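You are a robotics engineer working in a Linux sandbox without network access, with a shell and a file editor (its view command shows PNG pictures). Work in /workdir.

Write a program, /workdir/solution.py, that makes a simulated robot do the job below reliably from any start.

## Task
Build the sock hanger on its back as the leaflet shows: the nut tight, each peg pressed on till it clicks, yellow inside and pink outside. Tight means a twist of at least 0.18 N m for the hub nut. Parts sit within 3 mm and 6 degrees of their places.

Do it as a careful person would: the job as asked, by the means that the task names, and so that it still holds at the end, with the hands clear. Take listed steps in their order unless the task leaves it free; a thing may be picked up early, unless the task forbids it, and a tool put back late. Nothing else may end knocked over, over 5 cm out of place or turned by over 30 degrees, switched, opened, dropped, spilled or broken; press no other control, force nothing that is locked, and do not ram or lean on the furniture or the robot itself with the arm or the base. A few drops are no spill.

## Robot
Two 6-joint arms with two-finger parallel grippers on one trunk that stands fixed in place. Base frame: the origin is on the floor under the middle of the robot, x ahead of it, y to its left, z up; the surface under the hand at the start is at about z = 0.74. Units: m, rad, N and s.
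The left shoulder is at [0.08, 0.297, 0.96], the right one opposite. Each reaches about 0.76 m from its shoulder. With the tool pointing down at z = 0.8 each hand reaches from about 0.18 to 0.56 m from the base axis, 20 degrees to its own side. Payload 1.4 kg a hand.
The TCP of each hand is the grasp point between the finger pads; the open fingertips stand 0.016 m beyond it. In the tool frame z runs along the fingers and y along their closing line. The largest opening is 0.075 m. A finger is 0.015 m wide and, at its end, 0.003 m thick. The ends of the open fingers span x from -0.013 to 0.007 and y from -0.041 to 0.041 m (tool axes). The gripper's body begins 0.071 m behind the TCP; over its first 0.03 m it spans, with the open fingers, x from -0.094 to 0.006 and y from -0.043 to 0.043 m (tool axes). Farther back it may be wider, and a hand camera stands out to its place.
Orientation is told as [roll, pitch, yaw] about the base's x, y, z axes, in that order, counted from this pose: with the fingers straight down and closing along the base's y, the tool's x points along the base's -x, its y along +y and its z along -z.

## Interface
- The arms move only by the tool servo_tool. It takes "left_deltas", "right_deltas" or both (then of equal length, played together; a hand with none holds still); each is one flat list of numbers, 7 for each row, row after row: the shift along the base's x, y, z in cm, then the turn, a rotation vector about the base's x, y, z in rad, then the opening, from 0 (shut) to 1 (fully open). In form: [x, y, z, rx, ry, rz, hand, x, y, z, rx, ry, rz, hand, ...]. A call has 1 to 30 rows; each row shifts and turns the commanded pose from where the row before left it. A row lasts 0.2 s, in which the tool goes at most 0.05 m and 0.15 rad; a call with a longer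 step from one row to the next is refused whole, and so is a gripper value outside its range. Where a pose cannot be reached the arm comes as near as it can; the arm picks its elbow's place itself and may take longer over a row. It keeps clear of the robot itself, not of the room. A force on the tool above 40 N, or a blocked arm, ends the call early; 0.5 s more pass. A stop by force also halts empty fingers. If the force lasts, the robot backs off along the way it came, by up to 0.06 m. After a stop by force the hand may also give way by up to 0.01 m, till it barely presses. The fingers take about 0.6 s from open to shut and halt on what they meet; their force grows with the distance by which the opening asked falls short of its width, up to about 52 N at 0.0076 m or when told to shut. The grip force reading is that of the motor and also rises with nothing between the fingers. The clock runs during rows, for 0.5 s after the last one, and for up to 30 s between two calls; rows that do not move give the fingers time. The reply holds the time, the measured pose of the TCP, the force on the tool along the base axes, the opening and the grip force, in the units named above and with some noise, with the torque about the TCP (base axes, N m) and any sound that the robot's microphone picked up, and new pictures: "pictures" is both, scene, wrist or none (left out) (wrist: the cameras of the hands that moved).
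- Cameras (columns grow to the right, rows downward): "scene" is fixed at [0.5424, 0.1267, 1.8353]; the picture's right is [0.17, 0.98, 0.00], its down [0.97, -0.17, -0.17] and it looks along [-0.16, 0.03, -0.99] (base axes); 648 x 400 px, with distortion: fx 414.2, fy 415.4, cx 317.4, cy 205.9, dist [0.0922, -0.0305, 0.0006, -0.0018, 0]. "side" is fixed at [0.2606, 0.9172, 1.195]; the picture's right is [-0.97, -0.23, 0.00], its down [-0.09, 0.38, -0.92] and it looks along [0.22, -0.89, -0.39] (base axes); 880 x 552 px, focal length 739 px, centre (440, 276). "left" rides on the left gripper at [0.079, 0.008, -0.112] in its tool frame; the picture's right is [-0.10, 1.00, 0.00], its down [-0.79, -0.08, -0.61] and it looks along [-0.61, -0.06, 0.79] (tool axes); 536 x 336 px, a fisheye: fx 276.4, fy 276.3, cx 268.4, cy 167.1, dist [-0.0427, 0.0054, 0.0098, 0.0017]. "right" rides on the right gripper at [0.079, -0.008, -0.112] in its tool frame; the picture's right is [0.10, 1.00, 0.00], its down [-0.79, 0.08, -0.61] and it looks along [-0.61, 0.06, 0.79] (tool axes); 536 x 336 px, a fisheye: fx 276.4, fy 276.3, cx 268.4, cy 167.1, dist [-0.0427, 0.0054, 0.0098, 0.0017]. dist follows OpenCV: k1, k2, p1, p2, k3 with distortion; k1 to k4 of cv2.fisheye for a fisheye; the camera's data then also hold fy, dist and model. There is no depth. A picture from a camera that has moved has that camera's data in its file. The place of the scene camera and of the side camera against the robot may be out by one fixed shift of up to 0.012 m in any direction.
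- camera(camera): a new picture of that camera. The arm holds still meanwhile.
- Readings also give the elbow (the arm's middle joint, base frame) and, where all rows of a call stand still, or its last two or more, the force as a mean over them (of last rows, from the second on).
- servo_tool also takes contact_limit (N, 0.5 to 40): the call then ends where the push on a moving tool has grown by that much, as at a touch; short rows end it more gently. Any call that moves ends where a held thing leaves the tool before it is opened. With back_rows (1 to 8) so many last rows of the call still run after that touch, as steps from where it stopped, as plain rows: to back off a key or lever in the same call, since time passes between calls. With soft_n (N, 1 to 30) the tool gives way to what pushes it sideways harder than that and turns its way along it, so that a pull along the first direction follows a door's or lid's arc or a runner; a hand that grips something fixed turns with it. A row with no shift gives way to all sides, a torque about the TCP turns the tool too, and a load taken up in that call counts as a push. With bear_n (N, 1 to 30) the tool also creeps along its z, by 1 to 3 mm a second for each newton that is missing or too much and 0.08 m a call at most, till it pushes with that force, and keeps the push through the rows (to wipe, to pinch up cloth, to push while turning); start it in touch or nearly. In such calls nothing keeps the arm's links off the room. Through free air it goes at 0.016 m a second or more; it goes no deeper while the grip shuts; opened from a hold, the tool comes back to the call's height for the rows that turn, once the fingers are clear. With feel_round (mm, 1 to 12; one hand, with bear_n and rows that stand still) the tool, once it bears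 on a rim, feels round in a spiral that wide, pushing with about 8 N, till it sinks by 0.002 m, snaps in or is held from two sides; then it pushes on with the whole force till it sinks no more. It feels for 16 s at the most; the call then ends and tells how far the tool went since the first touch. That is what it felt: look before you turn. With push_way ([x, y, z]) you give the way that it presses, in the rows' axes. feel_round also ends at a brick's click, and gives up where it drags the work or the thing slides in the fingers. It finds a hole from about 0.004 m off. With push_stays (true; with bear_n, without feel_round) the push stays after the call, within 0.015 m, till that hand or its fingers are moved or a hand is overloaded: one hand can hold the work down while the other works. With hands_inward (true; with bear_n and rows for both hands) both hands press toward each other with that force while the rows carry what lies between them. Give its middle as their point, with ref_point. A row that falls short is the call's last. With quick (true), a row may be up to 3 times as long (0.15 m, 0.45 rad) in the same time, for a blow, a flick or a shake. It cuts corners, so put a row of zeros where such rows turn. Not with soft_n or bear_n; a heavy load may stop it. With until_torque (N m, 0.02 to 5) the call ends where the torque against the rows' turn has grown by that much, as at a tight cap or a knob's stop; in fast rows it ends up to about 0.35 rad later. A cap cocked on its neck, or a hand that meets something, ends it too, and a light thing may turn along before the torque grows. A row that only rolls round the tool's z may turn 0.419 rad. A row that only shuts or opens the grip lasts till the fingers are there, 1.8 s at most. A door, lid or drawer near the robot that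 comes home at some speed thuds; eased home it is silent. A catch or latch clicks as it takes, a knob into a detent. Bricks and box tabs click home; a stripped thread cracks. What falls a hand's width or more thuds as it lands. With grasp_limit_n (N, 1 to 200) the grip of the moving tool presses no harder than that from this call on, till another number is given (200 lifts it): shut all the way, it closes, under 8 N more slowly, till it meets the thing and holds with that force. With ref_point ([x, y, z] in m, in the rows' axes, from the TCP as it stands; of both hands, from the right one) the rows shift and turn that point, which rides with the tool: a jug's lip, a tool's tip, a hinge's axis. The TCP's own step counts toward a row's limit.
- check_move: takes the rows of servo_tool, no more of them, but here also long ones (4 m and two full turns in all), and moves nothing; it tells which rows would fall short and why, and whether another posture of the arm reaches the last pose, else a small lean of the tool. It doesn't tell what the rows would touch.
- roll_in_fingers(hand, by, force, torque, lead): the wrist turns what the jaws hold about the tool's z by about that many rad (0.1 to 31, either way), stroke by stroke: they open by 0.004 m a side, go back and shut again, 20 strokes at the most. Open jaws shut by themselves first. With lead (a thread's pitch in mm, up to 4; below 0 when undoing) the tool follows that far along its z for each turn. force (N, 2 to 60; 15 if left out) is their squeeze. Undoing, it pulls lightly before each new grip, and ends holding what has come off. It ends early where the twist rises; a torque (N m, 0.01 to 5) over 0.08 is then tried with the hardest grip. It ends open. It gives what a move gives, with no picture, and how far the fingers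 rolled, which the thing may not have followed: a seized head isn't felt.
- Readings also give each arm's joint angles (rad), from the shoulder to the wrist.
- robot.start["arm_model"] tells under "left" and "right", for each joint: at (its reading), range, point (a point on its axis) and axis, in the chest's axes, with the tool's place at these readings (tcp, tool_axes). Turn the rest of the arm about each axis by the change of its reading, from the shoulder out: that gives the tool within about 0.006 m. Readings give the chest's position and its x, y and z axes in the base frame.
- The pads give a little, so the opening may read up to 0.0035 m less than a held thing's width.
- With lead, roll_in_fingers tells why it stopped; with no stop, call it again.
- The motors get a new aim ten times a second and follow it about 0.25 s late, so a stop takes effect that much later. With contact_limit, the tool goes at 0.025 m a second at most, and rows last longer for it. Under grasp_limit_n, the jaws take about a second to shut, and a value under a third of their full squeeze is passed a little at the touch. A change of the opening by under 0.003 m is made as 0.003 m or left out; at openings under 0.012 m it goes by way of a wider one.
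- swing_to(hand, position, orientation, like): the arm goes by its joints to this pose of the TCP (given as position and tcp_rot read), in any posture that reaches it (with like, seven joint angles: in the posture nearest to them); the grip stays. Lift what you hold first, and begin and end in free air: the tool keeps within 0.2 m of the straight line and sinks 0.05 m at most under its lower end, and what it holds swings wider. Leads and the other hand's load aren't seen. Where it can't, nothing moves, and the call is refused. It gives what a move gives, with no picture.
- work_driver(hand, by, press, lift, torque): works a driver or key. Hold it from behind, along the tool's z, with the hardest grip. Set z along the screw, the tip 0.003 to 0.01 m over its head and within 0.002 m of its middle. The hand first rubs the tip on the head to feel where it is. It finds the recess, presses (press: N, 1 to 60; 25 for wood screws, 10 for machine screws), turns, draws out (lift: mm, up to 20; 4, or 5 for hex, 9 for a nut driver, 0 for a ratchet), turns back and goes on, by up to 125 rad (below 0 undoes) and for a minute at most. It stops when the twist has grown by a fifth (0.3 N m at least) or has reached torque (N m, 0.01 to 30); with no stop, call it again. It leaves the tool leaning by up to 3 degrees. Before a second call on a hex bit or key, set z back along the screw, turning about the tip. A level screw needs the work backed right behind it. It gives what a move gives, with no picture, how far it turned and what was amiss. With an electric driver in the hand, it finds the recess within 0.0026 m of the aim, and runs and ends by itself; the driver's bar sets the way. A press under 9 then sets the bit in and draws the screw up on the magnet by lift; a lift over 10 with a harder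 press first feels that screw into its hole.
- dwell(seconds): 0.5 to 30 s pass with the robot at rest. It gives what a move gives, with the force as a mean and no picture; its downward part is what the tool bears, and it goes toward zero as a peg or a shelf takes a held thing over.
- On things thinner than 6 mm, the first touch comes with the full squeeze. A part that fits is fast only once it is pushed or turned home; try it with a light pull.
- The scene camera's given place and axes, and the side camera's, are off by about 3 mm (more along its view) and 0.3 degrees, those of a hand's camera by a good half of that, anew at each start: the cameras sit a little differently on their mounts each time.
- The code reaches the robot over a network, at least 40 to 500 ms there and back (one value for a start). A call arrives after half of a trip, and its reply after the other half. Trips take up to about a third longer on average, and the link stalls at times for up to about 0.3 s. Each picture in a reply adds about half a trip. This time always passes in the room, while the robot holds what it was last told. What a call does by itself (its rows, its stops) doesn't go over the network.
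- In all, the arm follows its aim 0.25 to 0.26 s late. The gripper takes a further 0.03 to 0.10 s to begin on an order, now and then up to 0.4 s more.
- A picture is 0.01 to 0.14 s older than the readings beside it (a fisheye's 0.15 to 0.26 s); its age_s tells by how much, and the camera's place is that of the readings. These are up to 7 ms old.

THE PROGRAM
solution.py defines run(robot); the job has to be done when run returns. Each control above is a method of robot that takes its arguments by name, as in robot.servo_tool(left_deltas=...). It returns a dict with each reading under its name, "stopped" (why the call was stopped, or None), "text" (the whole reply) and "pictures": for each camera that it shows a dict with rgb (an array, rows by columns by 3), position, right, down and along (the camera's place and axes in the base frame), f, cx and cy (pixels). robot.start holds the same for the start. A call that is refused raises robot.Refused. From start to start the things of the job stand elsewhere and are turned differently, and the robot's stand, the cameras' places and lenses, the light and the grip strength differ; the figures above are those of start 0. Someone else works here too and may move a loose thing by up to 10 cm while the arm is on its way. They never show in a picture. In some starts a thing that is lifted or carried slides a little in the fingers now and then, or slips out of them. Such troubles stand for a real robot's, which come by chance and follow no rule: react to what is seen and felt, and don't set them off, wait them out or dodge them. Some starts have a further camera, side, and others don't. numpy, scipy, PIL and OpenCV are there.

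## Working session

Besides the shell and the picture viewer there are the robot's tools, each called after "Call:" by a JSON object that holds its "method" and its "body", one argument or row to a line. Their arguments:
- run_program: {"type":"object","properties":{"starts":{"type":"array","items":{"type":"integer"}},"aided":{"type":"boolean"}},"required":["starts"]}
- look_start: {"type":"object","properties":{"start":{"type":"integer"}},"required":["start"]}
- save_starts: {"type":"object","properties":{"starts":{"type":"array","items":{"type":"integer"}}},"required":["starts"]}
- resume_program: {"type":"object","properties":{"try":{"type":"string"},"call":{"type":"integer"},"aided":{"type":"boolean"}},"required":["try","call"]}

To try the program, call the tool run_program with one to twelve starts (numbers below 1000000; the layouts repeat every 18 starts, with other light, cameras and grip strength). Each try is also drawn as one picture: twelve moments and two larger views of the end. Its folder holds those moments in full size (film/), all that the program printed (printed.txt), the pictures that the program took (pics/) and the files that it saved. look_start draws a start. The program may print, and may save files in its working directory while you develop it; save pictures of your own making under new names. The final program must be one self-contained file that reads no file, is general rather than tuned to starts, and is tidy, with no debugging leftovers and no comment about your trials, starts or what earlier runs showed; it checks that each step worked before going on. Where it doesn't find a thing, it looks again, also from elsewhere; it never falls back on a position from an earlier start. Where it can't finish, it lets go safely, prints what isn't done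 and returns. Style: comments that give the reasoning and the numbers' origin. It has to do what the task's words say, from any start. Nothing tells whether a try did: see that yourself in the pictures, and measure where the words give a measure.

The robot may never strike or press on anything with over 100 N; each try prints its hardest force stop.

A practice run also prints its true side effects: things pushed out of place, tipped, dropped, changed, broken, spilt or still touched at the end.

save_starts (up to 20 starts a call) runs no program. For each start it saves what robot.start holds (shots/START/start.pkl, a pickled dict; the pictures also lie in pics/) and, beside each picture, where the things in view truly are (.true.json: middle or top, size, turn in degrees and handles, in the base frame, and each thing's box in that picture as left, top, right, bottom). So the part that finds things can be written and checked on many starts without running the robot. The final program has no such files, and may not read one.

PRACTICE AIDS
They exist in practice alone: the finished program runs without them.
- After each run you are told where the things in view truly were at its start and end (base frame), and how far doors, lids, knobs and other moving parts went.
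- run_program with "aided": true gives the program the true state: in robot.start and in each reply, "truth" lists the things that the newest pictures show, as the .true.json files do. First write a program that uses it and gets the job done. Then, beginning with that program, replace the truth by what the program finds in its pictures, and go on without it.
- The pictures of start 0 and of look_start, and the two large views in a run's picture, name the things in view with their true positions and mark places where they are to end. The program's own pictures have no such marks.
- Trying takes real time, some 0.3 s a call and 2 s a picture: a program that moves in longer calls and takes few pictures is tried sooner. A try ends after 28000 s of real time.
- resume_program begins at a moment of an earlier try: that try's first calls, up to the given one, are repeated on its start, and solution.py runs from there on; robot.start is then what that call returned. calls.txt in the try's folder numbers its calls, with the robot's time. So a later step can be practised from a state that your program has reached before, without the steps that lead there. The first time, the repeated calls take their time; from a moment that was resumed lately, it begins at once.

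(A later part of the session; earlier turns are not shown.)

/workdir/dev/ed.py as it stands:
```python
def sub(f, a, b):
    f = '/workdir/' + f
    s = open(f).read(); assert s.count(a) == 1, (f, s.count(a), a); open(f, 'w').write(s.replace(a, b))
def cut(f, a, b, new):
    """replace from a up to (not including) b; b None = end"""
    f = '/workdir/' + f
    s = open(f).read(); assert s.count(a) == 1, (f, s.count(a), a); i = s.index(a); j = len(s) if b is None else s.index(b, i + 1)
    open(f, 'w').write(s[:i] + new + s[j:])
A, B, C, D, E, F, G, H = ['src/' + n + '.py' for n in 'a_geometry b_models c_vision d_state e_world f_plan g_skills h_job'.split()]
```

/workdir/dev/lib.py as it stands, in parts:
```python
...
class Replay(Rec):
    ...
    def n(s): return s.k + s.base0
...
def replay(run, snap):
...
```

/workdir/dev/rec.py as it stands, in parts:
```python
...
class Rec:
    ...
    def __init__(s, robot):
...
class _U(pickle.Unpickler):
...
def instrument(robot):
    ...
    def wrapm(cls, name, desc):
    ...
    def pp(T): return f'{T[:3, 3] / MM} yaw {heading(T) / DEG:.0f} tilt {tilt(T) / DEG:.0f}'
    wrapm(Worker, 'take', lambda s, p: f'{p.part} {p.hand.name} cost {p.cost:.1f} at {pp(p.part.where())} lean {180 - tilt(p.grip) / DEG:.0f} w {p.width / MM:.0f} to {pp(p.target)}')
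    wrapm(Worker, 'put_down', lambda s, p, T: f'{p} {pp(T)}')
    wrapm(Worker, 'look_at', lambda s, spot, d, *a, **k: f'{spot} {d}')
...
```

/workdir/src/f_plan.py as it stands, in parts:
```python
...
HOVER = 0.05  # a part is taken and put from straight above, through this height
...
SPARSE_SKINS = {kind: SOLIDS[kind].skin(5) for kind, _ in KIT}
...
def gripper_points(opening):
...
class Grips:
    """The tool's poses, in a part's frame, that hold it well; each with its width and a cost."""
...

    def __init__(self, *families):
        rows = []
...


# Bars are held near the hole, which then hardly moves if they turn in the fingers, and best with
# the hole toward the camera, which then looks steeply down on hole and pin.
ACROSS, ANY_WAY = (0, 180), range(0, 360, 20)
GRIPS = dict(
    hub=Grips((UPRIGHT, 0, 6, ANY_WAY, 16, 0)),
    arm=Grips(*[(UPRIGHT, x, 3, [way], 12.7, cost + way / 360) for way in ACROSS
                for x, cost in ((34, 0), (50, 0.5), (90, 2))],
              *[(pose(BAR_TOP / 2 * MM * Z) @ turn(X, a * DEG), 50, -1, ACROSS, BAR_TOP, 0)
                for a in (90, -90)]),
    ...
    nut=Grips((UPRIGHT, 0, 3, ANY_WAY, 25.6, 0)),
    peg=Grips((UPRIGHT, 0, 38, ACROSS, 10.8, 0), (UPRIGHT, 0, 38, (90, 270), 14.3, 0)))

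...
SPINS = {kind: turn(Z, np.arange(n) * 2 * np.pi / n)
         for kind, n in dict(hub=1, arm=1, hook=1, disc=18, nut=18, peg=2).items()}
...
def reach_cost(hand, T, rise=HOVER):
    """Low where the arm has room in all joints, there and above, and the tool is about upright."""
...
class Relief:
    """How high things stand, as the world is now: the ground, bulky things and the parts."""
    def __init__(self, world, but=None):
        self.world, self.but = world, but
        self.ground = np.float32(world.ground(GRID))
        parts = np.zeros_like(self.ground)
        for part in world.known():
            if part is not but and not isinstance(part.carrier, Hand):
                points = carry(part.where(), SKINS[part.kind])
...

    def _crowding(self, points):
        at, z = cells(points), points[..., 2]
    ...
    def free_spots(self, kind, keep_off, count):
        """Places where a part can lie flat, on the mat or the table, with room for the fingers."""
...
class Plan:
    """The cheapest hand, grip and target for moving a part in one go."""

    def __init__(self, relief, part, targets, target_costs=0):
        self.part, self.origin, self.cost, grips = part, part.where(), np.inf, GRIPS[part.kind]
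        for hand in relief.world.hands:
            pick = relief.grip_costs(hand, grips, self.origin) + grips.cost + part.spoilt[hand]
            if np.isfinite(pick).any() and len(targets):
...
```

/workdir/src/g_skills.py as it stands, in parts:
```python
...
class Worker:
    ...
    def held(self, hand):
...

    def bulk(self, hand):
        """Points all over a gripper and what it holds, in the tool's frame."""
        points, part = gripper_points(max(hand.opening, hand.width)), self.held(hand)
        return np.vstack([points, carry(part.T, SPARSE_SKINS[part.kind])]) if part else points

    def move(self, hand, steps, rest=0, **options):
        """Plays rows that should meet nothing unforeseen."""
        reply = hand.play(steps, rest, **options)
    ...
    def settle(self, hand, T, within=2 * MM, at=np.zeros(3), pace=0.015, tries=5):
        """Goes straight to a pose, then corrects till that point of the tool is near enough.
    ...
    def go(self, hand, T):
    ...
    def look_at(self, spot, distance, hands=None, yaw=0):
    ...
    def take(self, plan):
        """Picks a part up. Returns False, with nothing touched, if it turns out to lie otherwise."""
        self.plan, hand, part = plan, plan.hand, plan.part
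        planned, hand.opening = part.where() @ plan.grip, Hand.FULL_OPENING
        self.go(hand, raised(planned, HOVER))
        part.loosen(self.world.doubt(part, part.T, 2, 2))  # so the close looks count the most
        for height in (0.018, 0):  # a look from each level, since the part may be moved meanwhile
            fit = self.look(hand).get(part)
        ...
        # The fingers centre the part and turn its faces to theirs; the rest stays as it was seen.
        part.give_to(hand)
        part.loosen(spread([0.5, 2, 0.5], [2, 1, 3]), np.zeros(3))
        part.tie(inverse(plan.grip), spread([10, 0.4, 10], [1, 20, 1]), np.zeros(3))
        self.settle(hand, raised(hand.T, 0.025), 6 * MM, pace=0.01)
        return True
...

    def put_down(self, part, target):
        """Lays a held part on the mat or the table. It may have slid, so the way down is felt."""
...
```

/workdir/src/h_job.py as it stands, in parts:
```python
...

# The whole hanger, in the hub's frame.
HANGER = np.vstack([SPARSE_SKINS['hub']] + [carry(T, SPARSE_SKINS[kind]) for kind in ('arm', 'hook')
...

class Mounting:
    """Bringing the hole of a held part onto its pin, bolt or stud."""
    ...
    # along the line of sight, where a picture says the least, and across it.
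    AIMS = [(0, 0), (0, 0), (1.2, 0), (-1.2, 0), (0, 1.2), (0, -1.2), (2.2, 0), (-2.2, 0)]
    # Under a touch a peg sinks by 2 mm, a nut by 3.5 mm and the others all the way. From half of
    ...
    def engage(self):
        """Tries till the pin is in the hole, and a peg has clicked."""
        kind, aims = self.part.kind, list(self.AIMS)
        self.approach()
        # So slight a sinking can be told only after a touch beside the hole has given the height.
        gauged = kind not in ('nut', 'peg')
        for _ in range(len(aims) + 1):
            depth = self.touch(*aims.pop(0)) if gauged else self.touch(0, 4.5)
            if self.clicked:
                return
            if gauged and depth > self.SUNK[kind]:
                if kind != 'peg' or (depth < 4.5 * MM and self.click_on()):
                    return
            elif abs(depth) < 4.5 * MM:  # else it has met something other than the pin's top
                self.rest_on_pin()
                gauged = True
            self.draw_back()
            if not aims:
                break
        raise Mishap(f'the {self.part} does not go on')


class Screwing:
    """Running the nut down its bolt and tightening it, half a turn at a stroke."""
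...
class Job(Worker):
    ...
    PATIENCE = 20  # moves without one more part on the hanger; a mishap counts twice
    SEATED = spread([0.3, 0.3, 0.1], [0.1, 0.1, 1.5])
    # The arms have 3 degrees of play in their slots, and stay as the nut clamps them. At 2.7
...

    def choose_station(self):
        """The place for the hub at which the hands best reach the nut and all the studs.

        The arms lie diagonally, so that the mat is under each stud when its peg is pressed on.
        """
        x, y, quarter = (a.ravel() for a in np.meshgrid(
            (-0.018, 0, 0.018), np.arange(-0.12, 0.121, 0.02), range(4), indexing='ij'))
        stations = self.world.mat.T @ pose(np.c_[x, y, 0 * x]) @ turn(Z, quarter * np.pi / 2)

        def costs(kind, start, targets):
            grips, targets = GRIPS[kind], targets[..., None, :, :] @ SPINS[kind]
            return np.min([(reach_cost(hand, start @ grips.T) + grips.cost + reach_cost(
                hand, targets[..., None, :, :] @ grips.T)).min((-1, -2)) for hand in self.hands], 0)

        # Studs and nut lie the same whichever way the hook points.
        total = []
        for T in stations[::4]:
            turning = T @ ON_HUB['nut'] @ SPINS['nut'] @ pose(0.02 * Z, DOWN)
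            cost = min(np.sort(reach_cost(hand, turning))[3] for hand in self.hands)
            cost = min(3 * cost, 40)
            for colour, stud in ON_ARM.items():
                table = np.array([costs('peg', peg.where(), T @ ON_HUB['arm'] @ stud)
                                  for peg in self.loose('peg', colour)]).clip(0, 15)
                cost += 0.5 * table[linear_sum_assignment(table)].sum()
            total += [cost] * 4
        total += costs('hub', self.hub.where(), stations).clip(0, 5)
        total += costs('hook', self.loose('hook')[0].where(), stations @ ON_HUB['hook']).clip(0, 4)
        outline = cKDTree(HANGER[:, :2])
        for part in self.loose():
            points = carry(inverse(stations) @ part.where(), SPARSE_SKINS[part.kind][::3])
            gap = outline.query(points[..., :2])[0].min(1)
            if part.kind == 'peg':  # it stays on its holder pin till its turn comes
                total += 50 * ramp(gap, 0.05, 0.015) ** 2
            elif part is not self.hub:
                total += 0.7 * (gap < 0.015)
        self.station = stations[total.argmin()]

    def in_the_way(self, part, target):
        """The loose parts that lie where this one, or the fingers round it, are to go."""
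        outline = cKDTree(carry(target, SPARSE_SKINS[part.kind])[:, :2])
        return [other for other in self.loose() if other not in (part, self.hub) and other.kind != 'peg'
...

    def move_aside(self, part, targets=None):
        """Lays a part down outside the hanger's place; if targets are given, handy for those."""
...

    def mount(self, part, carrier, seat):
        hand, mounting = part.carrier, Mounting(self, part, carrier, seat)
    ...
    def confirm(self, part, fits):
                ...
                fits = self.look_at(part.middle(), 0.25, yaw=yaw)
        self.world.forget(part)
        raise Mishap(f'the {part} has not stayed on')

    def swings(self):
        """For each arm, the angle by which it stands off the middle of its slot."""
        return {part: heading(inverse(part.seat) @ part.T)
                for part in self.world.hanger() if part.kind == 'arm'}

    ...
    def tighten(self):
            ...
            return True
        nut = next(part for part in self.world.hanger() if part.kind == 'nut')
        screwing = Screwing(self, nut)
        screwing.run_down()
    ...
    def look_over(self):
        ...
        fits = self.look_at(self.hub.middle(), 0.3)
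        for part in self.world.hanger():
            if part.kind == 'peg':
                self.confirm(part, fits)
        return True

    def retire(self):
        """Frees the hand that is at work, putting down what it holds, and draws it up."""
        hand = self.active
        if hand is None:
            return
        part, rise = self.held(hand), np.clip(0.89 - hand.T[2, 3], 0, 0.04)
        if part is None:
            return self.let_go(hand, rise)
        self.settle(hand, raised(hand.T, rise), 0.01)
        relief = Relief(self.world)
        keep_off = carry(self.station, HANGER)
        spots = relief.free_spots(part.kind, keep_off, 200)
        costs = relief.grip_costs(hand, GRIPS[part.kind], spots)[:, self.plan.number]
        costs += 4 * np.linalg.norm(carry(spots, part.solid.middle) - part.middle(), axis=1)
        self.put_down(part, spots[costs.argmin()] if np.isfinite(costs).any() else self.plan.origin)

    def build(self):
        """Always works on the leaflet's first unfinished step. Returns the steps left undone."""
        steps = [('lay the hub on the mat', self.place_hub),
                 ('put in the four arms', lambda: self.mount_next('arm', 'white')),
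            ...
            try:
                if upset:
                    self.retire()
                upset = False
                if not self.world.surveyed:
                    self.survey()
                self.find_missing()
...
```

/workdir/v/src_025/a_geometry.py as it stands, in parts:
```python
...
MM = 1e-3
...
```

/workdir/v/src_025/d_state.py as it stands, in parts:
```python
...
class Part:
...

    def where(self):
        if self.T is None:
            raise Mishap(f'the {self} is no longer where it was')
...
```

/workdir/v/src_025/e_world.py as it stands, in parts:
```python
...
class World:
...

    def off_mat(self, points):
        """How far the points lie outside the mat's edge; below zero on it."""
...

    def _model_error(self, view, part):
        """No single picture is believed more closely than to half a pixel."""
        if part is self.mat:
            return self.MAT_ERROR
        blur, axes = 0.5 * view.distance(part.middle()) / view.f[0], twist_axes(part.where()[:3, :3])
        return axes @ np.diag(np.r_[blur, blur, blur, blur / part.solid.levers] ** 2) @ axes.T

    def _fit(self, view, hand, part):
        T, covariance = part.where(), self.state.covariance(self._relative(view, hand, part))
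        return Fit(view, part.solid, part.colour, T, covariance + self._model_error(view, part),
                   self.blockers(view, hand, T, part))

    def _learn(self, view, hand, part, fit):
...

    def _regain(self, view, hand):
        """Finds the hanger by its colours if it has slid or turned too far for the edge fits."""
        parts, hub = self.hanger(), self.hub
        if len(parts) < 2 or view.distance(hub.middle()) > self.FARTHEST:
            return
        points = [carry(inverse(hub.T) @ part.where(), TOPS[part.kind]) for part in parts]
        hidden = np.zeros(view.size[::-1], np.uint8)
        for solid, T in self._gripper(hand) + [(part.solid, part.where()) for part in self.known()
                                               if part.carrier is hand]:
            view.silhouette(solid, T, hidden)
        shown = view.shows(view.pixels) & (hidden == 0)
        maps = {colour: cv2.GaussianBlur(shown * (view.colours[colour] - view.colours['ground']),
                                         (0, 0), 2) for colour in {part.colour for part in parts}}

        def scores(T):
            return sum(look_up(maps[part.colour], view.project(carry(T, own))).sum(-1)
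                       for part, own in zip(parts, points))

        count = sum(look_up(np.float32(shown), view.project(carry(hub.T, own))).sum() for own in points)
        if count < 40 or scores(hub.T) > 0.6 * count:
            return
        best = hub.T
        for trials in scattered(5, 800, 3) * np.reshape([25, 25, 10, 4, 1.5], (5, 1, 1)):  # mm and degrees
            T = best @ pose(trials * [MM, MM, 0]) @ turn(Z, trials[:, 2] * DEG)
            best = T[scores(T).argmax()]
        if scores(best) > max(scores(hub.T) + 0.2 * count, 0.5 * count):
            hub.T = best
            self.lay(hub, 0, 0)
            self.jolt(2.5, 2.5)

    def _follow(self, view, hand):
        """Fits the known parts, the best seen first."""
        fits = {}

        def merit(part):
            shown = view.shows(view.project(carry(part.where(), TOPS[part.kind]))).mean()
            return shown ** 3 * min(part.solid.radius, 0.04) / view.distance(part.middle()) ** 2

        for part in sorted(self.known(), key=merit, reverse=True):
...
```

View /workdir/v/m1.png

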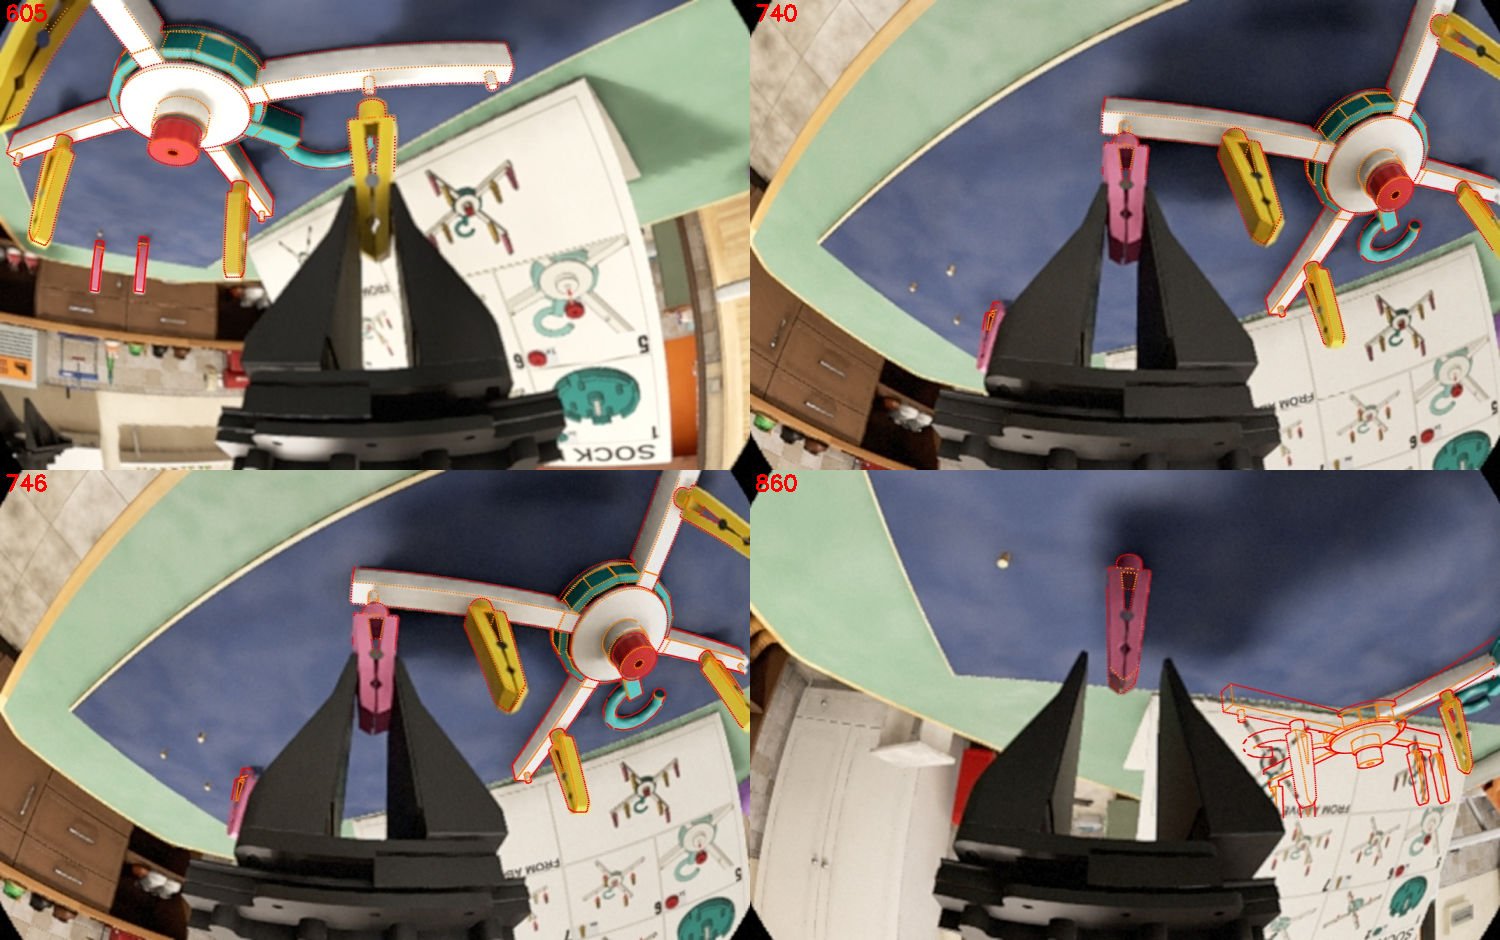

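```bash
cd /workdir/dev; cat > t_slide.py <<'E'
from lib import *
run,snap=sys.argv[1],sys.argv[2]
robot,job,say=replay(run,f'{run}/snap/{snap}.pkl')
def afs(self, view, hand, part, fit):
    before = self.state.P.copy()
    sd=np.sqrt(np.diag(self.state.P[part.slot,part.slot]))
    part.loosen(spread([4, 0.1, 4], [0.2, 6, 0.2]), np.zeros(3))
    slid = self._fit(view, hand, part)
    h=inverse(hand.T)
    print(robot.n(),part.kind,'prior',part.T[:3,3]/MM,'sd',sd[:3]/MM,sd[3:]/DEG,f'| fit {fit.score:.0f} {fit.support:.2f}',(h@fit.T)[:3,3]/MM,f'| slid {slid.score:.0f} {slid.support:.2f}',(h@slid.T)[:3,3]/MM, rotvec((h@slid.T@inverse(part.T))[:3,:3])/DEG)
    if slid.score > max(fit.score, 0) * 1.1 + 6: return slid
    self.state.P = before
    return fit
World._allow_for_slide=afs
try:
    for _ in range(int(sys.argv[3])): job.mount_next('peg',sys.argv[4])
except Stop: pass
E
python t_slide.py 026_start1 725 2 pink
```

```text
737 peg prior [ 4.57  0.05 54.18] sd [0.93 0.51 1.31] [0.9  1.1  0.96] | fit 44 0.80 [ 5.63  0.54 53.69] | slid 56 0.83 [ 7.52  0.24 49.47] [ 0.7  -0.52  0.04]
740 peg prior [ 6.74  0.3  51.2 ] sd [1.68 0.29 2.76] [0.52 1.25 0.93] | fit 41 0.71 [ 7.    0.2  50.62] | slid 48 0.73 [ 7.36  0.04 49.68] [ 0.69 -0.76 -0.15]
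746 peg prior [ 5.16  0.39 54.86] sd [0.63 0.24 1.12] [0.46 0.91 0.89] | fit 38 0.68 [ 5.25  0.5  54.59] | slid 48 0.72 [ 7.33  0.2  49.59] [ 0.58 -1.58 -0.18]
758 peg prior [ 6.18  0.35 52.36] sd [0.72 0.24 1.16] [0.42 1.01 0.87] | fit 44 0.77 [ 6.55 -0.1  52.19] | slid 56 0.79 [ 6.79 -0.23 51.23] [ 0.62 -0.93  0.15]
763 peg prior [ 6.42  0.13 52.11] sd [0.69 0.23 1.13] [0.4  0.94 0.86] | fit 44 0.74 [ 6.27 -0.16 51.96] | slid 44 0.69 [ 7.15 -0.31 50.2 ] [0.36 1.1  0.35]
769 peg prior [ 5.22  0.05 54.51] sd [0.6  0.22 1.12] [0.37 0.88 0.83] | fit 46 0.72 [ 5.25  0.11 54.16] | slid 49 0.69 [ 7.53 -0.07 49.16] [ 0.22 -0.38 -0.45]
775 peg prior [ 5.12  0.07 54.6 ] sd [0.57 0.21 1.12] [0.36 0.85 0.81] | fit 47 0.74 [ 5.27  0.06 54.24] | slid 49 0.69 [ 7.21 -0.11 49.92] [ 0.2  -0.01 -0.27]
799 peg prior [ 5.83 -0.03 55.09] sd [1.03 0.52 1.31] [0.9  1.13 0.96] | fit 43 0.88 [ 7.19 -0.29 54.92] | slid 49 0.87 [ 9.27  0.1  50.  ] [-0.15 -0.29 -1.35]
802 peg prior [ 6.86 -0.25 54.98] sd [0.73 0.29 1.29] [0.58 0.88 0.91] | fit 48 0.94 [ 6.74 -0.41 54.71] | slid 55 0.92 [ 8.32 -0.16 50.86] [-0.04 -1.58 -0.39]
808 peg prior [ 6.48 -0.34 55.62] sd [0.68 0.26 1.13] [0.51 0.83 0.87] | fit 32 0.82 [ 6.42 -0.03 55.4 ] | slid 43 0.81 [ 8.25  0.23 50.84] [-0.42 -2.   -1.19]
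814 peg prior [ 6.31 -0.18 55.45] sd [0.84 0.25 1.14] [0.46 1.22 0.86] | fit 48 0.91 [ 6.43 -0.4  55.23] | slid 52 0.90 [ 7.95 -0.17 51.78] [ 0.   -0.54 -0.41]
```

```bash
cd /workdir/dev; python - <<'E'
from ed import *
# ---- state
sub(D, '''    def where(self):
        if self.T is None:''', '''    def holder(self):
        """The hand that carries the part or the whole hanger with it, or None."""
        return self.carrier.holder() if isinstance(self.carrier, Part) else self.carrier

    def where(self):
        if self.T is None:''')
# ---- world
cut(E, '    def _model_error(', '    def _fit(', '''    def _model_error(self, view, part):
        """No single picture is believed more closely than to half a pixel."""
        if part is self.mat:
            return self.MAT_ERROR
        sight, axes = part.middle() - view.T[:3, 3], twist_axes(part.where()[:3, :3])
        blur = 0.5 * np.linalg.norm(sight) / view.f[0]
        error = axes @ np.diag(np.r_[blur, blur, blur, blur / part.solid.levers] ** 2) @ axes.T
        if part.holder():  # off the ground only its size tells how far away it is
            error[:3, :3] += np.outer(sight, sight) * (blur / part.solid.levers.min()) ** 2
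        return error

''')
cut(E, '    def _regain(', '    def _follow(', '''    def _regain(self, view, hand):
        """Finds the hanger by its colours if it has slid or turned too far for the edge fits."""
        parts, hub = self.hanger(), self.hub
        if len(parts) < 2 or hub.carrier or view.distance(hub.middle()) > self.FARTHEST:
            return
        points = [carry(inverse(hub.T) @ part.where(), TOPS[part.kind]) for part in parts]
        hidden = np.zeros(view.size[::-1], np.uint8)
        for solid, T in self._gripper(hand) + [(part.solid, part.where()) for part in self.known()
                                               if part.carrier is hand]:
            view.silhouette(solid, T, hidden)
        shown = view.shows(view.pixels) & (hidden == 0)
        # White that has no ground near it is the leaflet.
        near_ground = distance_to(view.colours['ground'] > 0.5) < 0.02 * view.f[0] / view.distance(hub.middle())
        maps = {colour: cv2.GaussianBlur(
            shown * (near_ground * view.colours[colour] - view.colours['ground']), (0, 0), 2)
            for colour in {part.colour for part in parts}}

        def scores(T):
            return sum(look_up(maps[part.colour], view.project(carry(T, own))).sum(-1)
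                       for part, own in zip(parts, points))

        in_view = look_up(np.float32(shown), view.project(carry(hub.T, np.vstack(points))))
        if in_view.mean() < 0.35 or scores(hub.T) > 0.5 * in_view.sum():
            return
        best = hub.T
        for trials in scattered(5, 800, 3) * np.reshape([25, 25, 10, 4, 1.5], (5, 1, 1)):  # mm, degrees
            T = best @ pose(trials * [MM, MM, 0]) @ turn(Z, trials[:, 2] * DEG)
            best = T[scores(T).argmax()]
        if scores(best) > scores(hub.T) + 0.2 * in_view.sum():
            before = hub.T, self.state.P.copy()
            hub.T = best
            self.lay(hub, 0, 0)
            self.jolt(2.5, 2.5)
            fits = [fit for fit in (self._fit(view, hand, part) for part in parts) if fit.seen > 0.4]
            if sum(fit.good for fit in fits) <= len(fits) / 2:  # the edges have to bear it out
                hub.T, self.state.P = before

''')
sub(E, '''        part.loosen(spread([4, 0.1, 4], [0.2, 6, 0.2]), np.zeros(3))
''', '''        down = np.r_[hand.T[2, :3] * [1, 0, 1], 0, 0, 0] * 4 * MM  # its weight draws it this way
        part.loosen(spread([1.5, 0.1, 1.5], [0.2, 6, 0.2]) + np.outer(down, down), np.zeros(3))
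''')
sub(E, '''    def off_mat(self, points):''', '''    def drop(self, part):
        """It has left the fingers. A hanger is too large to get far; a single part may roll."""
        if part is self.hub and len(self.hanger()) > 1:
            part.give_to(None)
            self.lay(part, 6, 6)
        else:
            self.forget(part)

    def off_mat(self, points):''')
# ---- plan
cut(F, '    def __init__(self, *families):', '# Bars are held', '''    def __init__(self, *families, steepest=0.5):
        rows = []
        for frame, x, z, headings, width, cost in families:
            for lean in self.LEANS:
                # The fingertip is 14 mm wide; its lower corner is to reach down to z.
                tip = pose([0, 0, (z + 7 * abs(np.sin(lean))) * MM], rot(lean * Y) @ DOWN)
                rows += [(frame @ pose(x * MM * X) @ T @ tip @ pose(-16 * MM * Z), width * MM, cost, lean)
                         for T in turn(Z, np.array(headings) * DEG)]
        self.T, self.width, self.cost, leans = map(np.array, zip(*rows))
        # The wrist is soft: a tool that leans by 30 degrees skates off what it presses down on.
        # Such grips serve to fetch a part, but not to mount it.
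        self.unfit = np.where(np.abs(leans) > steepest, np.inf, 0)


''')
sub(F, "hub=Grips((UPRIGHT, 0, 6, ANY_WAY, 16, 0)),", "hub=Grips((UPRIGHT, 0, 6, ANY_WAY, 16, 0), steepest=1),")
sub(F, "(UPRIGHT, 0, 38, (90, 270), 14.3, 0)))", "(UPRIGHT, 0, 38, (90, 270), 14.3, 0),\n              steepest=0.35))")
sub(F, "if part is not but and not isinstance(part.carrier, Hand):", "if part is not but and not part.holder():")
sub(F, "        self.world, self.but = world, but\n", "        self.world = world\n")
sub(F, '''    def _crowding(self, points):''', '''    def pick_costs(self, hand, part):
        grips = GRIPS[part.kind]
        return self.grip_costs(hand, grips, part.where()) + grips.cost + part.spoilt[hand]

    def mount_costs(self, hand, kind, target):
        """For each grip, the cost of mounting such a part there, turned as suits best."""
        return self.grip_costs(hand, GRIPS[kind], target @ SPINS[kind]).min(0) + GRIPS[kind].unfit

    def _crowding(self, points):''')
sub(F, "pick = relief.grip_costs(hand, grips, self.origin) + grips.cost + part.spoilt[hand]", "pick = relief.pick_costs(hand, part) + grip_costs")
sub(F, "def __init__(self, relief, part, targets, target_costs=0):", "def __init__(self, relief, part, targets, target_costs=0, grip_costs=0):")
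# ---- skills
cut(G, '    def bulk(', '    def move(', '''    def bulk(self, hand):
        """Points all over a gripper and what it carries, in the tool's frame."""
        return np.vstack([gripper_points(max(hand.opening, hand.width))] + [
            carry(inverse(hand.T) @ part.where(), SPARSE_SKINS[part.kind])
            for part in self.world.known() if part.holder() is hand])

''')
sub(G, '''            self.world.forget(part)
            raise Mishap(f'the {part} slipped out')''', '''            self.world.drop(part)
            raise Mishap(f'the {part} slipped out')''')
sub(G, '''        """Picks a part up. Returns False, with nothing touched, if it turns out to lie otherwise."""
        self.plan, hand, part = plan, plan.hand, plan.part
        planned, hand.opening = part.where() @ plan.grip, Hand.FULL_OPENING
        self.go(hand, raised(planned, HOVER))
        part.loosen(self.world.doubt(part, part.T, 2, 2))  # so the close looks count the most
''', '''        """Picks a part up, and with a mounted one the hanger.

        Returns False, with nothing touched, if it turns out to lie otherwise.
        """
        self.plan, hand, part = plan, plan.hand, plan.part
        load = self.world.hub if part.carrier else part
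        planned, hand.opening = part.where() @ plan.grip, Hand.FULL_OPENING
        self.go(hand, raised(planned, HOVER))
        load.loosen(self.world.doubt(load, load.T, 2, 2))  # so the close looks count the most
''')
sub(G, '''        part.give_to(hand)
        part.loosen(spread([0.5, 2, 0.5], [2, 1, 3]), np.zeros(3))
        part.tie(inverse(plan.grip), spread([10, 0.4, 10], [1, 20, 1]), np.zeros(3))
''', '''        gripped = inverse(part.where() @ plan.grip) @ load.where()
        load.give_to(hand)
        load.loosen(spread([0.5, 2, 0.5], [2, 1, 3]), np.zeros(3))
        load.tie(gripped, spread([10, 0.4, 10], [1, 20, 1]), np.zeros(3))
''')
cut(G, '    def put_down(', None, '''    def put_down(self, target):
        """Lays down what was last taken. It may have slid in the fingers, so the way is felt."""
        hand = self.plan.hand
        self.go(hand, raised(target, 0.035) @ self.plan.grip)
        self.press(hand, 3, 20)
        load = self.held(hand)
        load.give_to(None)
        self.world.lay(load, 3, 4)
        self.let_go(hand)
        self.look_back(hand)
''')
# ---- job
cut(H, '# The whole hanger, in', 'class Mounting', '''# The room that the hanger takes up in the hub's frame, whichever way its hook points.
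QUARTERS = turn(Z, np.arange(4) * np.pi / 2)
HANGER = np.vstack([SPARSE_SKINS['hub'], *carry(ON_HUB['arm'], SPARSE_SKINS['arm']),
                    *carry(QUARTERS @ ON_HUB['hook'], SPARSE_SKINS['hook'])])


''')
sub(H, "AIMS = [(0, 0), (0, 0), (1.2, 0),", "AIMS = [(0, 0)] * 3 + [(1.2, 0),")
cut(H, "        kind, aims = self.part.kind, list(self.AIMS)", 'class Screwing', '''        self.approach()
        # So slight a sinking can be told only after a touch beside the hole has given the height.
        kind = self.part.kind
        gauged = kind not in ('nut', 'peg')
        for k, (along, across) in enumerate(self.AIMS):
            depth = self.touch(along, across if gauged else 4.5 * (-1) ** k)
            if self.clicked:
                return
            if gauged and depth > self.SUNK[kind]:
                if kind != 'peg' or (depth < 4.5 * MM and self.click_on()):
                    return
            elif abs(depth) < 4.5 * MM:  # else it has met something other than the pin's top
                self.rest_on_pin()
                gauged = True
            self.draw_back()
        raise Mishap(f'the {self.part} does not go on')


''')
cut(H, '    def choose_station(', '    def in_the_way(', '''    def choose_station(self):
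        """The place for the hub at which the hands best reach the nut and the studs.

        The arms lie diagonally, so that the mat is under each stud when its peg is pressed on.
        """
        x, y = (a.ravel() for a in np.meshgrid((-0.018, 0, 0.018), np.arange(-0.12, 0.121, 0.02)))
        places = self.world.mat.T @ pose(np.c_[x, y, 0 * x])
        stations = places[:, None] @ QUARTERS

        def costs(part, targets):
            grips, targets = GRIPS[part.kind], targets[..., None, :, :] @ SPINS[part.kind]
            return np.min([(reach_cost(hand, part.where() @ grips.T) + grips.cost + grips.unfit
                            + reach_cost(hand, targets[..., None, :, :] @ grips.T)).min((-1, -2))
                           for hand in self.hands], 0)

        total, outline = np.zeros(len(places)), cKDTree(HANGER[:, :2])
        for k, T in enumerate(places):
            turning = T @ ON_HUB['nut'] @ SPINS['nut'] @ pose(0.02 * Z, DOWN)
            total[k] = 3 * min(13, *(np.sort(reach_cost(hand, turning))[3] for hand in self.hands))
            for colour, stud in ON_ARM.items():  # for a stud out of reach the hanger is turned
                table = np.array([costs(peg, T @ ON_HUB['arm'] @ stud)
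                                  for peg in self.loose('peg', colour)]).clip(0, 2.5)
                total[k] += 0.5 * table[linear_sum_assignment(table)].sum()
        for part in self.loose():
            points = carry(inverse(places) @ part.where(), SPARSE_SKINS[part.kind][::3])
            gap = outline.query(points[..., :2])[0].min(1)
            if part.kind == 'peg':  # it stays on its holder pin till its turn comes
                total += 50 * ramp(gap, 0.05, 0.015) ** 2
            elif part is not self.hub:
                total += 0.7 * (gap < 0.015)
        total = (total[:, None] + costs(self.hub, stations).clip(0, 5)
                 + costs(self.loose('hook')[0], stations @ ON_HUB['hook']).clip(0, 4))
        self.station = stations.reshape(-1, 4, 4)[total.argmin()]

    def kept_free(self):
        """Points all over the hanger's place, and over the hanger if it is elsewhere."""
        begun = len(self.world.hanger()) > 1
        return np.vstack([carry(self.station, HANGER), carry(self.hub.where(), HANGER) if begun else HANGER[:0]])

''')
cut(H, '    def move_aside(', '    def mount(self', '''    def move_aside(self, part, target=None):
        """Lays a part down outside the hanger's place; if a target is given, handy for that."""
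        relief, grips = Relief(self.world, part), GRIPS[part.kind]
        spots = relief.free_spots(part.kind, self.kept_free(), 70)
        costs = 2 * np.linalg.norm(carry(spots, part.solid.middle) - part.middle(), axis=1)
        if target is not None:
            costs += np.min([(relief.grip_costs(hand, grips, spots) + grips.cost
                              + relief.mount_costs(hand, part.kind, target)).min(1)
                             for hand in self.hands], 0)
        if part.kind == 'arm' and tilt(part.T) > 1:
            # An arm on its side is held by top and bottom, and the gripper can't lie flat on the
            # table. So it is set on an edge, from which it drops upright if under 37 degrees.
            spots = spots @ turn(X, np.sign(part.T[2, 1]) * 30 * DEG)
            spots = raised(self.world.set_down(part.solid, spots), 6 * MM)
        plan = Plan(relief, part, spots, costs)
        if not np.isfinite(plan.cost):
            raise Mishap(f'the {part} is out of reach')
        if self.take(plan):
            self.put_down(plan.target)

    def fetch(self, part, target):
        """One move toward having the part in a hand that can take it to the target.

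        Returns the plan once it is held; before that the way is cleared, or the part is laid
        down where it can be taken in a better grip.
        """
        blocking = self.in_the_way(part, target)
        moving = blocking[0] if blocking else part
        self.inspect(moving)
        if moving.T is None or self.world.missing():
            return None
        if blocking:
            return self.move_aside(moving)
        plan = Plan(Relief(self.world, part), part, target @ SPINS[part.kind],
                    grip_costs=GRIPS[part.kind].unfit)
        # How high a leaning part lies isn't known well enough to bring its hole over a pin.
        if plan.cost >= self.DETOUR or self.world.may_lean(part, part.T):
            return self.move_aside(part, target)
        return plan if self.take(plan) else None

    def place_hub(self):
        if len(self.world.hanger()) > 1:
            return True
        if self.station is None:
            self.choose_station()
        miss = twist_between(self.hub.where(), self.station, self.hub.middle())
        if np.linalg.norm(miss[:2]) < 6 * MM and abs(miss[5]) < 3 * DEG:
            return True
        if self.fetch(self.hub, self.station):
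            self.put_down(self.station)
        return False

    def free_seats(self, kind, colour):
        """Each free place for such a part, as (carrier, pose on it)."""
        parts = self.world.known()
        seats = ([(arm, ON_ARM[colour]) for arm in parts if arm.kind == 'arm'] if kind == 'peg'
                 else [(self.hub, T) for T in ON_HUB[kind]])
        return [(carrier, T) for carrier, T in seats if not any(
            part.carrier is carrier and np.allclose(part.seat[:3, 3], T[:3, 3]) for part in parts)]

    def share_out(self, kind, colour):
        """Pairs the loose parts with the free seats at the least cost: (cost, part, carrier, seat)."""
        parts, seats, relief = self.loose(kind, colour), self.free_seats(kind, colour), Relief(self.world)
        picks = np.array([[own.pick_costs(hand, part) for hand in self.hands]
                          for part, own in ((part, Relief(self.world, part)) for part in parts)])
        mounts = np.array([[relief.mount_costs(hand, kind, carrier.where() @ seat)
                            for hand in self.hands] for carrier, seat in seats])
        table = np.minimum((picks[:, None] + mounts).min((2, 3)),
                           self.DETOUR * np.where(np.isfinite(mounts).any((1, 2)), 1, 2))
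        return [(table[i, j], parts[i], *seats[j]) for i, j in zip(*linear_sum_assignment(table))]

    def turn_hanger(self, colour):
        """Turns the hanger by its nut if that brings studs into reach. Returns whether it does."""
        here, stations, costs = self.hub.T, self.station @ QUARTERS, []
        for self.hub.T in (*stations, here):
            costs.append(sum(pair[0] for pair in self.share_out('peg', colour)))
        gains, nut = costs[-1] - np.array(costs[:-1]), self.mounted('nut')[0]
        plan = Plan(Relief(self.world, nut), nut, stations @ nut.T, np.where(gains > 2, -gains, np.inf))
        if np.isfinite(plan.cost) and self.take(plan):
            self.put_down(plan.target)
        return np.isfinite(plan.cost)

    def mount_next(self, kind, colour):
        """One move toward having all such parts on, the easiest first. Returns whether they are."""
        if not self.free_seats(kind, colour):
            return True
        cost, part, carrier, seat = min(self.share_out(kind, colour), key=lambda pair: (
            len(self.in_the_way(pair[1], pair[2].where() @ pair[3])), pair[0]))
        if kind == 'peg' and cost >= self.DETOUR and self.turn_hanger(colour):
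            return False
        plan = self.fetch(part, carrier.where() @ seat)
        if plan:
            self.mount(part, carrier, seat @ SPINS[kind][plan.index])
        return False

''')
sub(H, '''    def choose_station(self):''', '''    def mounted(self, kind):
        return [part for part in self.world.hanger() if part.kind == kind]

    def choose_station(self):''')
sub(H, '''        return {part: heading(inverse(part.seat) @ part.T)
                for part in self.world.hanger() if part.kind == 'arm'}''', '''        return {arm: heading(inverse(arm.seat) @ arm.T) for arm in self.mounted('arm')}''')
sub(H, "nut = next(part for part in self.world.hanger() if part.kind == 'nut')\n", "nut = self.mounted('nut')[0]\n")
sub(H, '''        for part in self.world.hanger():
            if part.kind == 'peg':
                self.confirm(part, fits)
''', '''        for peg in self.mounted('peg'):
            self.confirm(peg, fits)
''')
sub(H, '''    SEATED = spread(''', '''    DETOUR = 6     # from this cost on, a part is first laid down elsewhere and gripped anew
    SEATED = spread(''')
cut(H, '    def retire(', '    def build(', '''    def retire(self):
        """Frees the hand that is at work, putting down what it holds, and draws it up."""
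        hand = self.active
        if hand is None:
            return
        part, rise = self.held(hand), np.clip(0.89 - hand.T[2, 3], 0, 0.04)
        if part is None:
            return self.let_go(hand, rise)
        self.settle(hand, raised(hand.T, rise), 0.01)
        relief, target = Relief(self.world), self.plan.origin
        if part is self.plan.part:  # the hanger goes back where it was
            spots = relief.free_spots(part.kind, self.kept_free(), 200)
            costs = relief.grip_costs(hand, GRIPS[part.kind], spots)[:, self.plan.number]
            costs += 4 * np.linalg.norm(carry(spots, part.solid.middle) - part.middle(), axis=1)
            if np.isfinite(costs).any():
                target = spots[costs.argmin()]
        self.put_down(target)

''')
sub(H, '''                if upset:
                    self.retire()
''', '''                if upset:
                    self.retire()
                    if len(self.world.hanger()) > 1:
                        self.look_at(self.hub.middle(), 0.3)
''')
s=open('rec.py').read()
s=s.replace("wrapm(Worker, 'put_down', lambda s, p, T: f'{p} {pp(T)}')","wrapm(Worker, 'put_down', lambda s, T: f'{s.plan.part} {pp(T)}')")
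open('rec.py','w').write(s)
E
cat t_plan.py t_survey.py | head -50
```

```text
from t_survey import *
for st in sys.argv[1:]:
    w = survey('007_start' + st); j = Job.__new__(Job); j.world = w; j.hands = w.hands; j.hub = w.parts[0]; j.active = None
    if len(w.known()) < 16: continue
    t0 = time.time(); j.choose_station(); print('station', j.station[:3, 3], heading(j.station) / DEG, w.mat.T[:3, 3], time.time() - t0)
    t0 = time.time(); r = Relief(w, j.hub); print('relief', time.time() - t0)
    p = Plan(r, j.hub, j.station[None]); print(p.cost, time.time() - t0, [str(x) for x in j.in_the_way(j.hub, j.station)])
    print(len(r.free_spots('arm', carry(j.station, HANGER), 700)), time.time() - t0)
    im = cv2.applyColorMap(np.uint8(np.clip((r.tight - 0.735) * 2500, 0, 255)), cv2.COLORMAP_JET); im[cells(carry(j.station, HANGER))] = 255; im[~w.bare] //= 2
    cv2.imwrite('/workdir/v/m1.png', cv2.resize(im[50:, 50:-50], None, fx=1.5, fy=1.5, interpolation=0))
from lib import *
def survey(run, show=False):
    st = int(run.split('start')[1]); log = load_log(run); w = World(Fake(unpack(log[0][2]))); ims = []
    t0 = time.time()
    for name, kw, r in log[1:]:
        r = unpack(r)
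        if 'scene' in r['pictures']: v = View(r['pictures']['scene']); assert w.find_mat(v); w.note_bare_ground(v); continue
        for h in w.hands:
            if h.name + '_deltas' in kw: h.read(r)
            if h.name in r['pictures']:
                v = View(r['pictures'][h.name]); fits = w.see(v, h)
                if show:
                    ims.append(overlay(w, v, h, 1.5)[:380]); print(h.name, ' '.join(f'{p.kind}:{f.seen:.1f}/{f.support:.2f}' for p, f in fits.items() if f.seen > 0))
    tr = truth_of(st); out = []; d = []
    for t in tr:
        c = [p for p in w.known() if (p.kind, p.colour) == kind_of(t)]
        p = min(c, key=lambda p: np.linalg.norm(p.middle() - t['centre']), default=None)
        if p is None or np.linalg.norm(p.middle() - t['centre']) > 0.03: out.append(f"MISSING {t['name']} {t['centre']}"); continue
        d.append((p, t, (p.middle() - t['centre']) / MM))
    m = np.median([x[2] for x in d], 0)
    for p, t, e in d:
        dy = wrap(heading(p.where()) - heading(pose_of(t))) / DEG
        if p.kind == 'peg': dy = wrap(2 * dy * DEG) / 2 / DEG
        if p.kind in ('disc', 'nut'): dy = 0
        dt = tilt(p.where()) / DEG - t['tilt']
        if np.abs(e - m).max() > 3.5 or abs(dy) > (8 if p.kind == 'peg' else 3) or abs(dt) > 4: out.append(f"{p} d={e - m} yaw {dy:.0f} tilt {tilt(p.where()) / DEG:.0f}/{t['tilt']}")
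    out += [f'FALSE {p} {p.middle()}' for p in w.known() if p not in [x[0] for x in d]]
    print(run, f'{time.time() - t0:.0f}s', len(w.known()), 'shift', m, *out, sep=' | ')
    if show: sheet(ims, 2)
    return w
if __name__ == '__main__':
    for run in sys.argv[1:]: survey(run if 'start' in run else '007_start' + run, len(sys.argv) == 2)
```

```bash
cd /workdir; wc -l src/*; ls dev; ls runs | tail -20
```

```text
   165 src/a_geometry.py
   180 src/b_models.py
   249 src/c_vision.py
   224 src/d_state.py
   406 src/e_world.py
   177 src/f_plan.py
   203 src/g_skills.py
   501 src/h_job.py
  2105 total
base0.py
build.py
calib0.py
calib1.py
calib2.py
calib3.py
cam.py
ed.py
errfit.py
errfit2.py
exp_fine.py
exp_survey.py
hand1.py
kin.py
lib.py
main1.py
main2.py
main3.py
mont.py
ortho.py
par.sh
parts.py
pegfit.py
rec.py
sets.pkl
sets1.pkl
sets2.pkl
sets3.pkl
shp.py
t.py
t_arm.py
t_arms.py
t_ov.py
t_plan.py
t_rel.py
t_slide.py
t_survey.py
t_v.py
tr.sh
z.py
011_start0
012_start0
013_start0
014_start0
015_start0
015_start5
016_start0
017_start0
018_start0
019_start0
020_start0
021_start0
022_start0
023_start0
024_start0
025_start0
025_start1
025_start3
025_start6
026_start1
```

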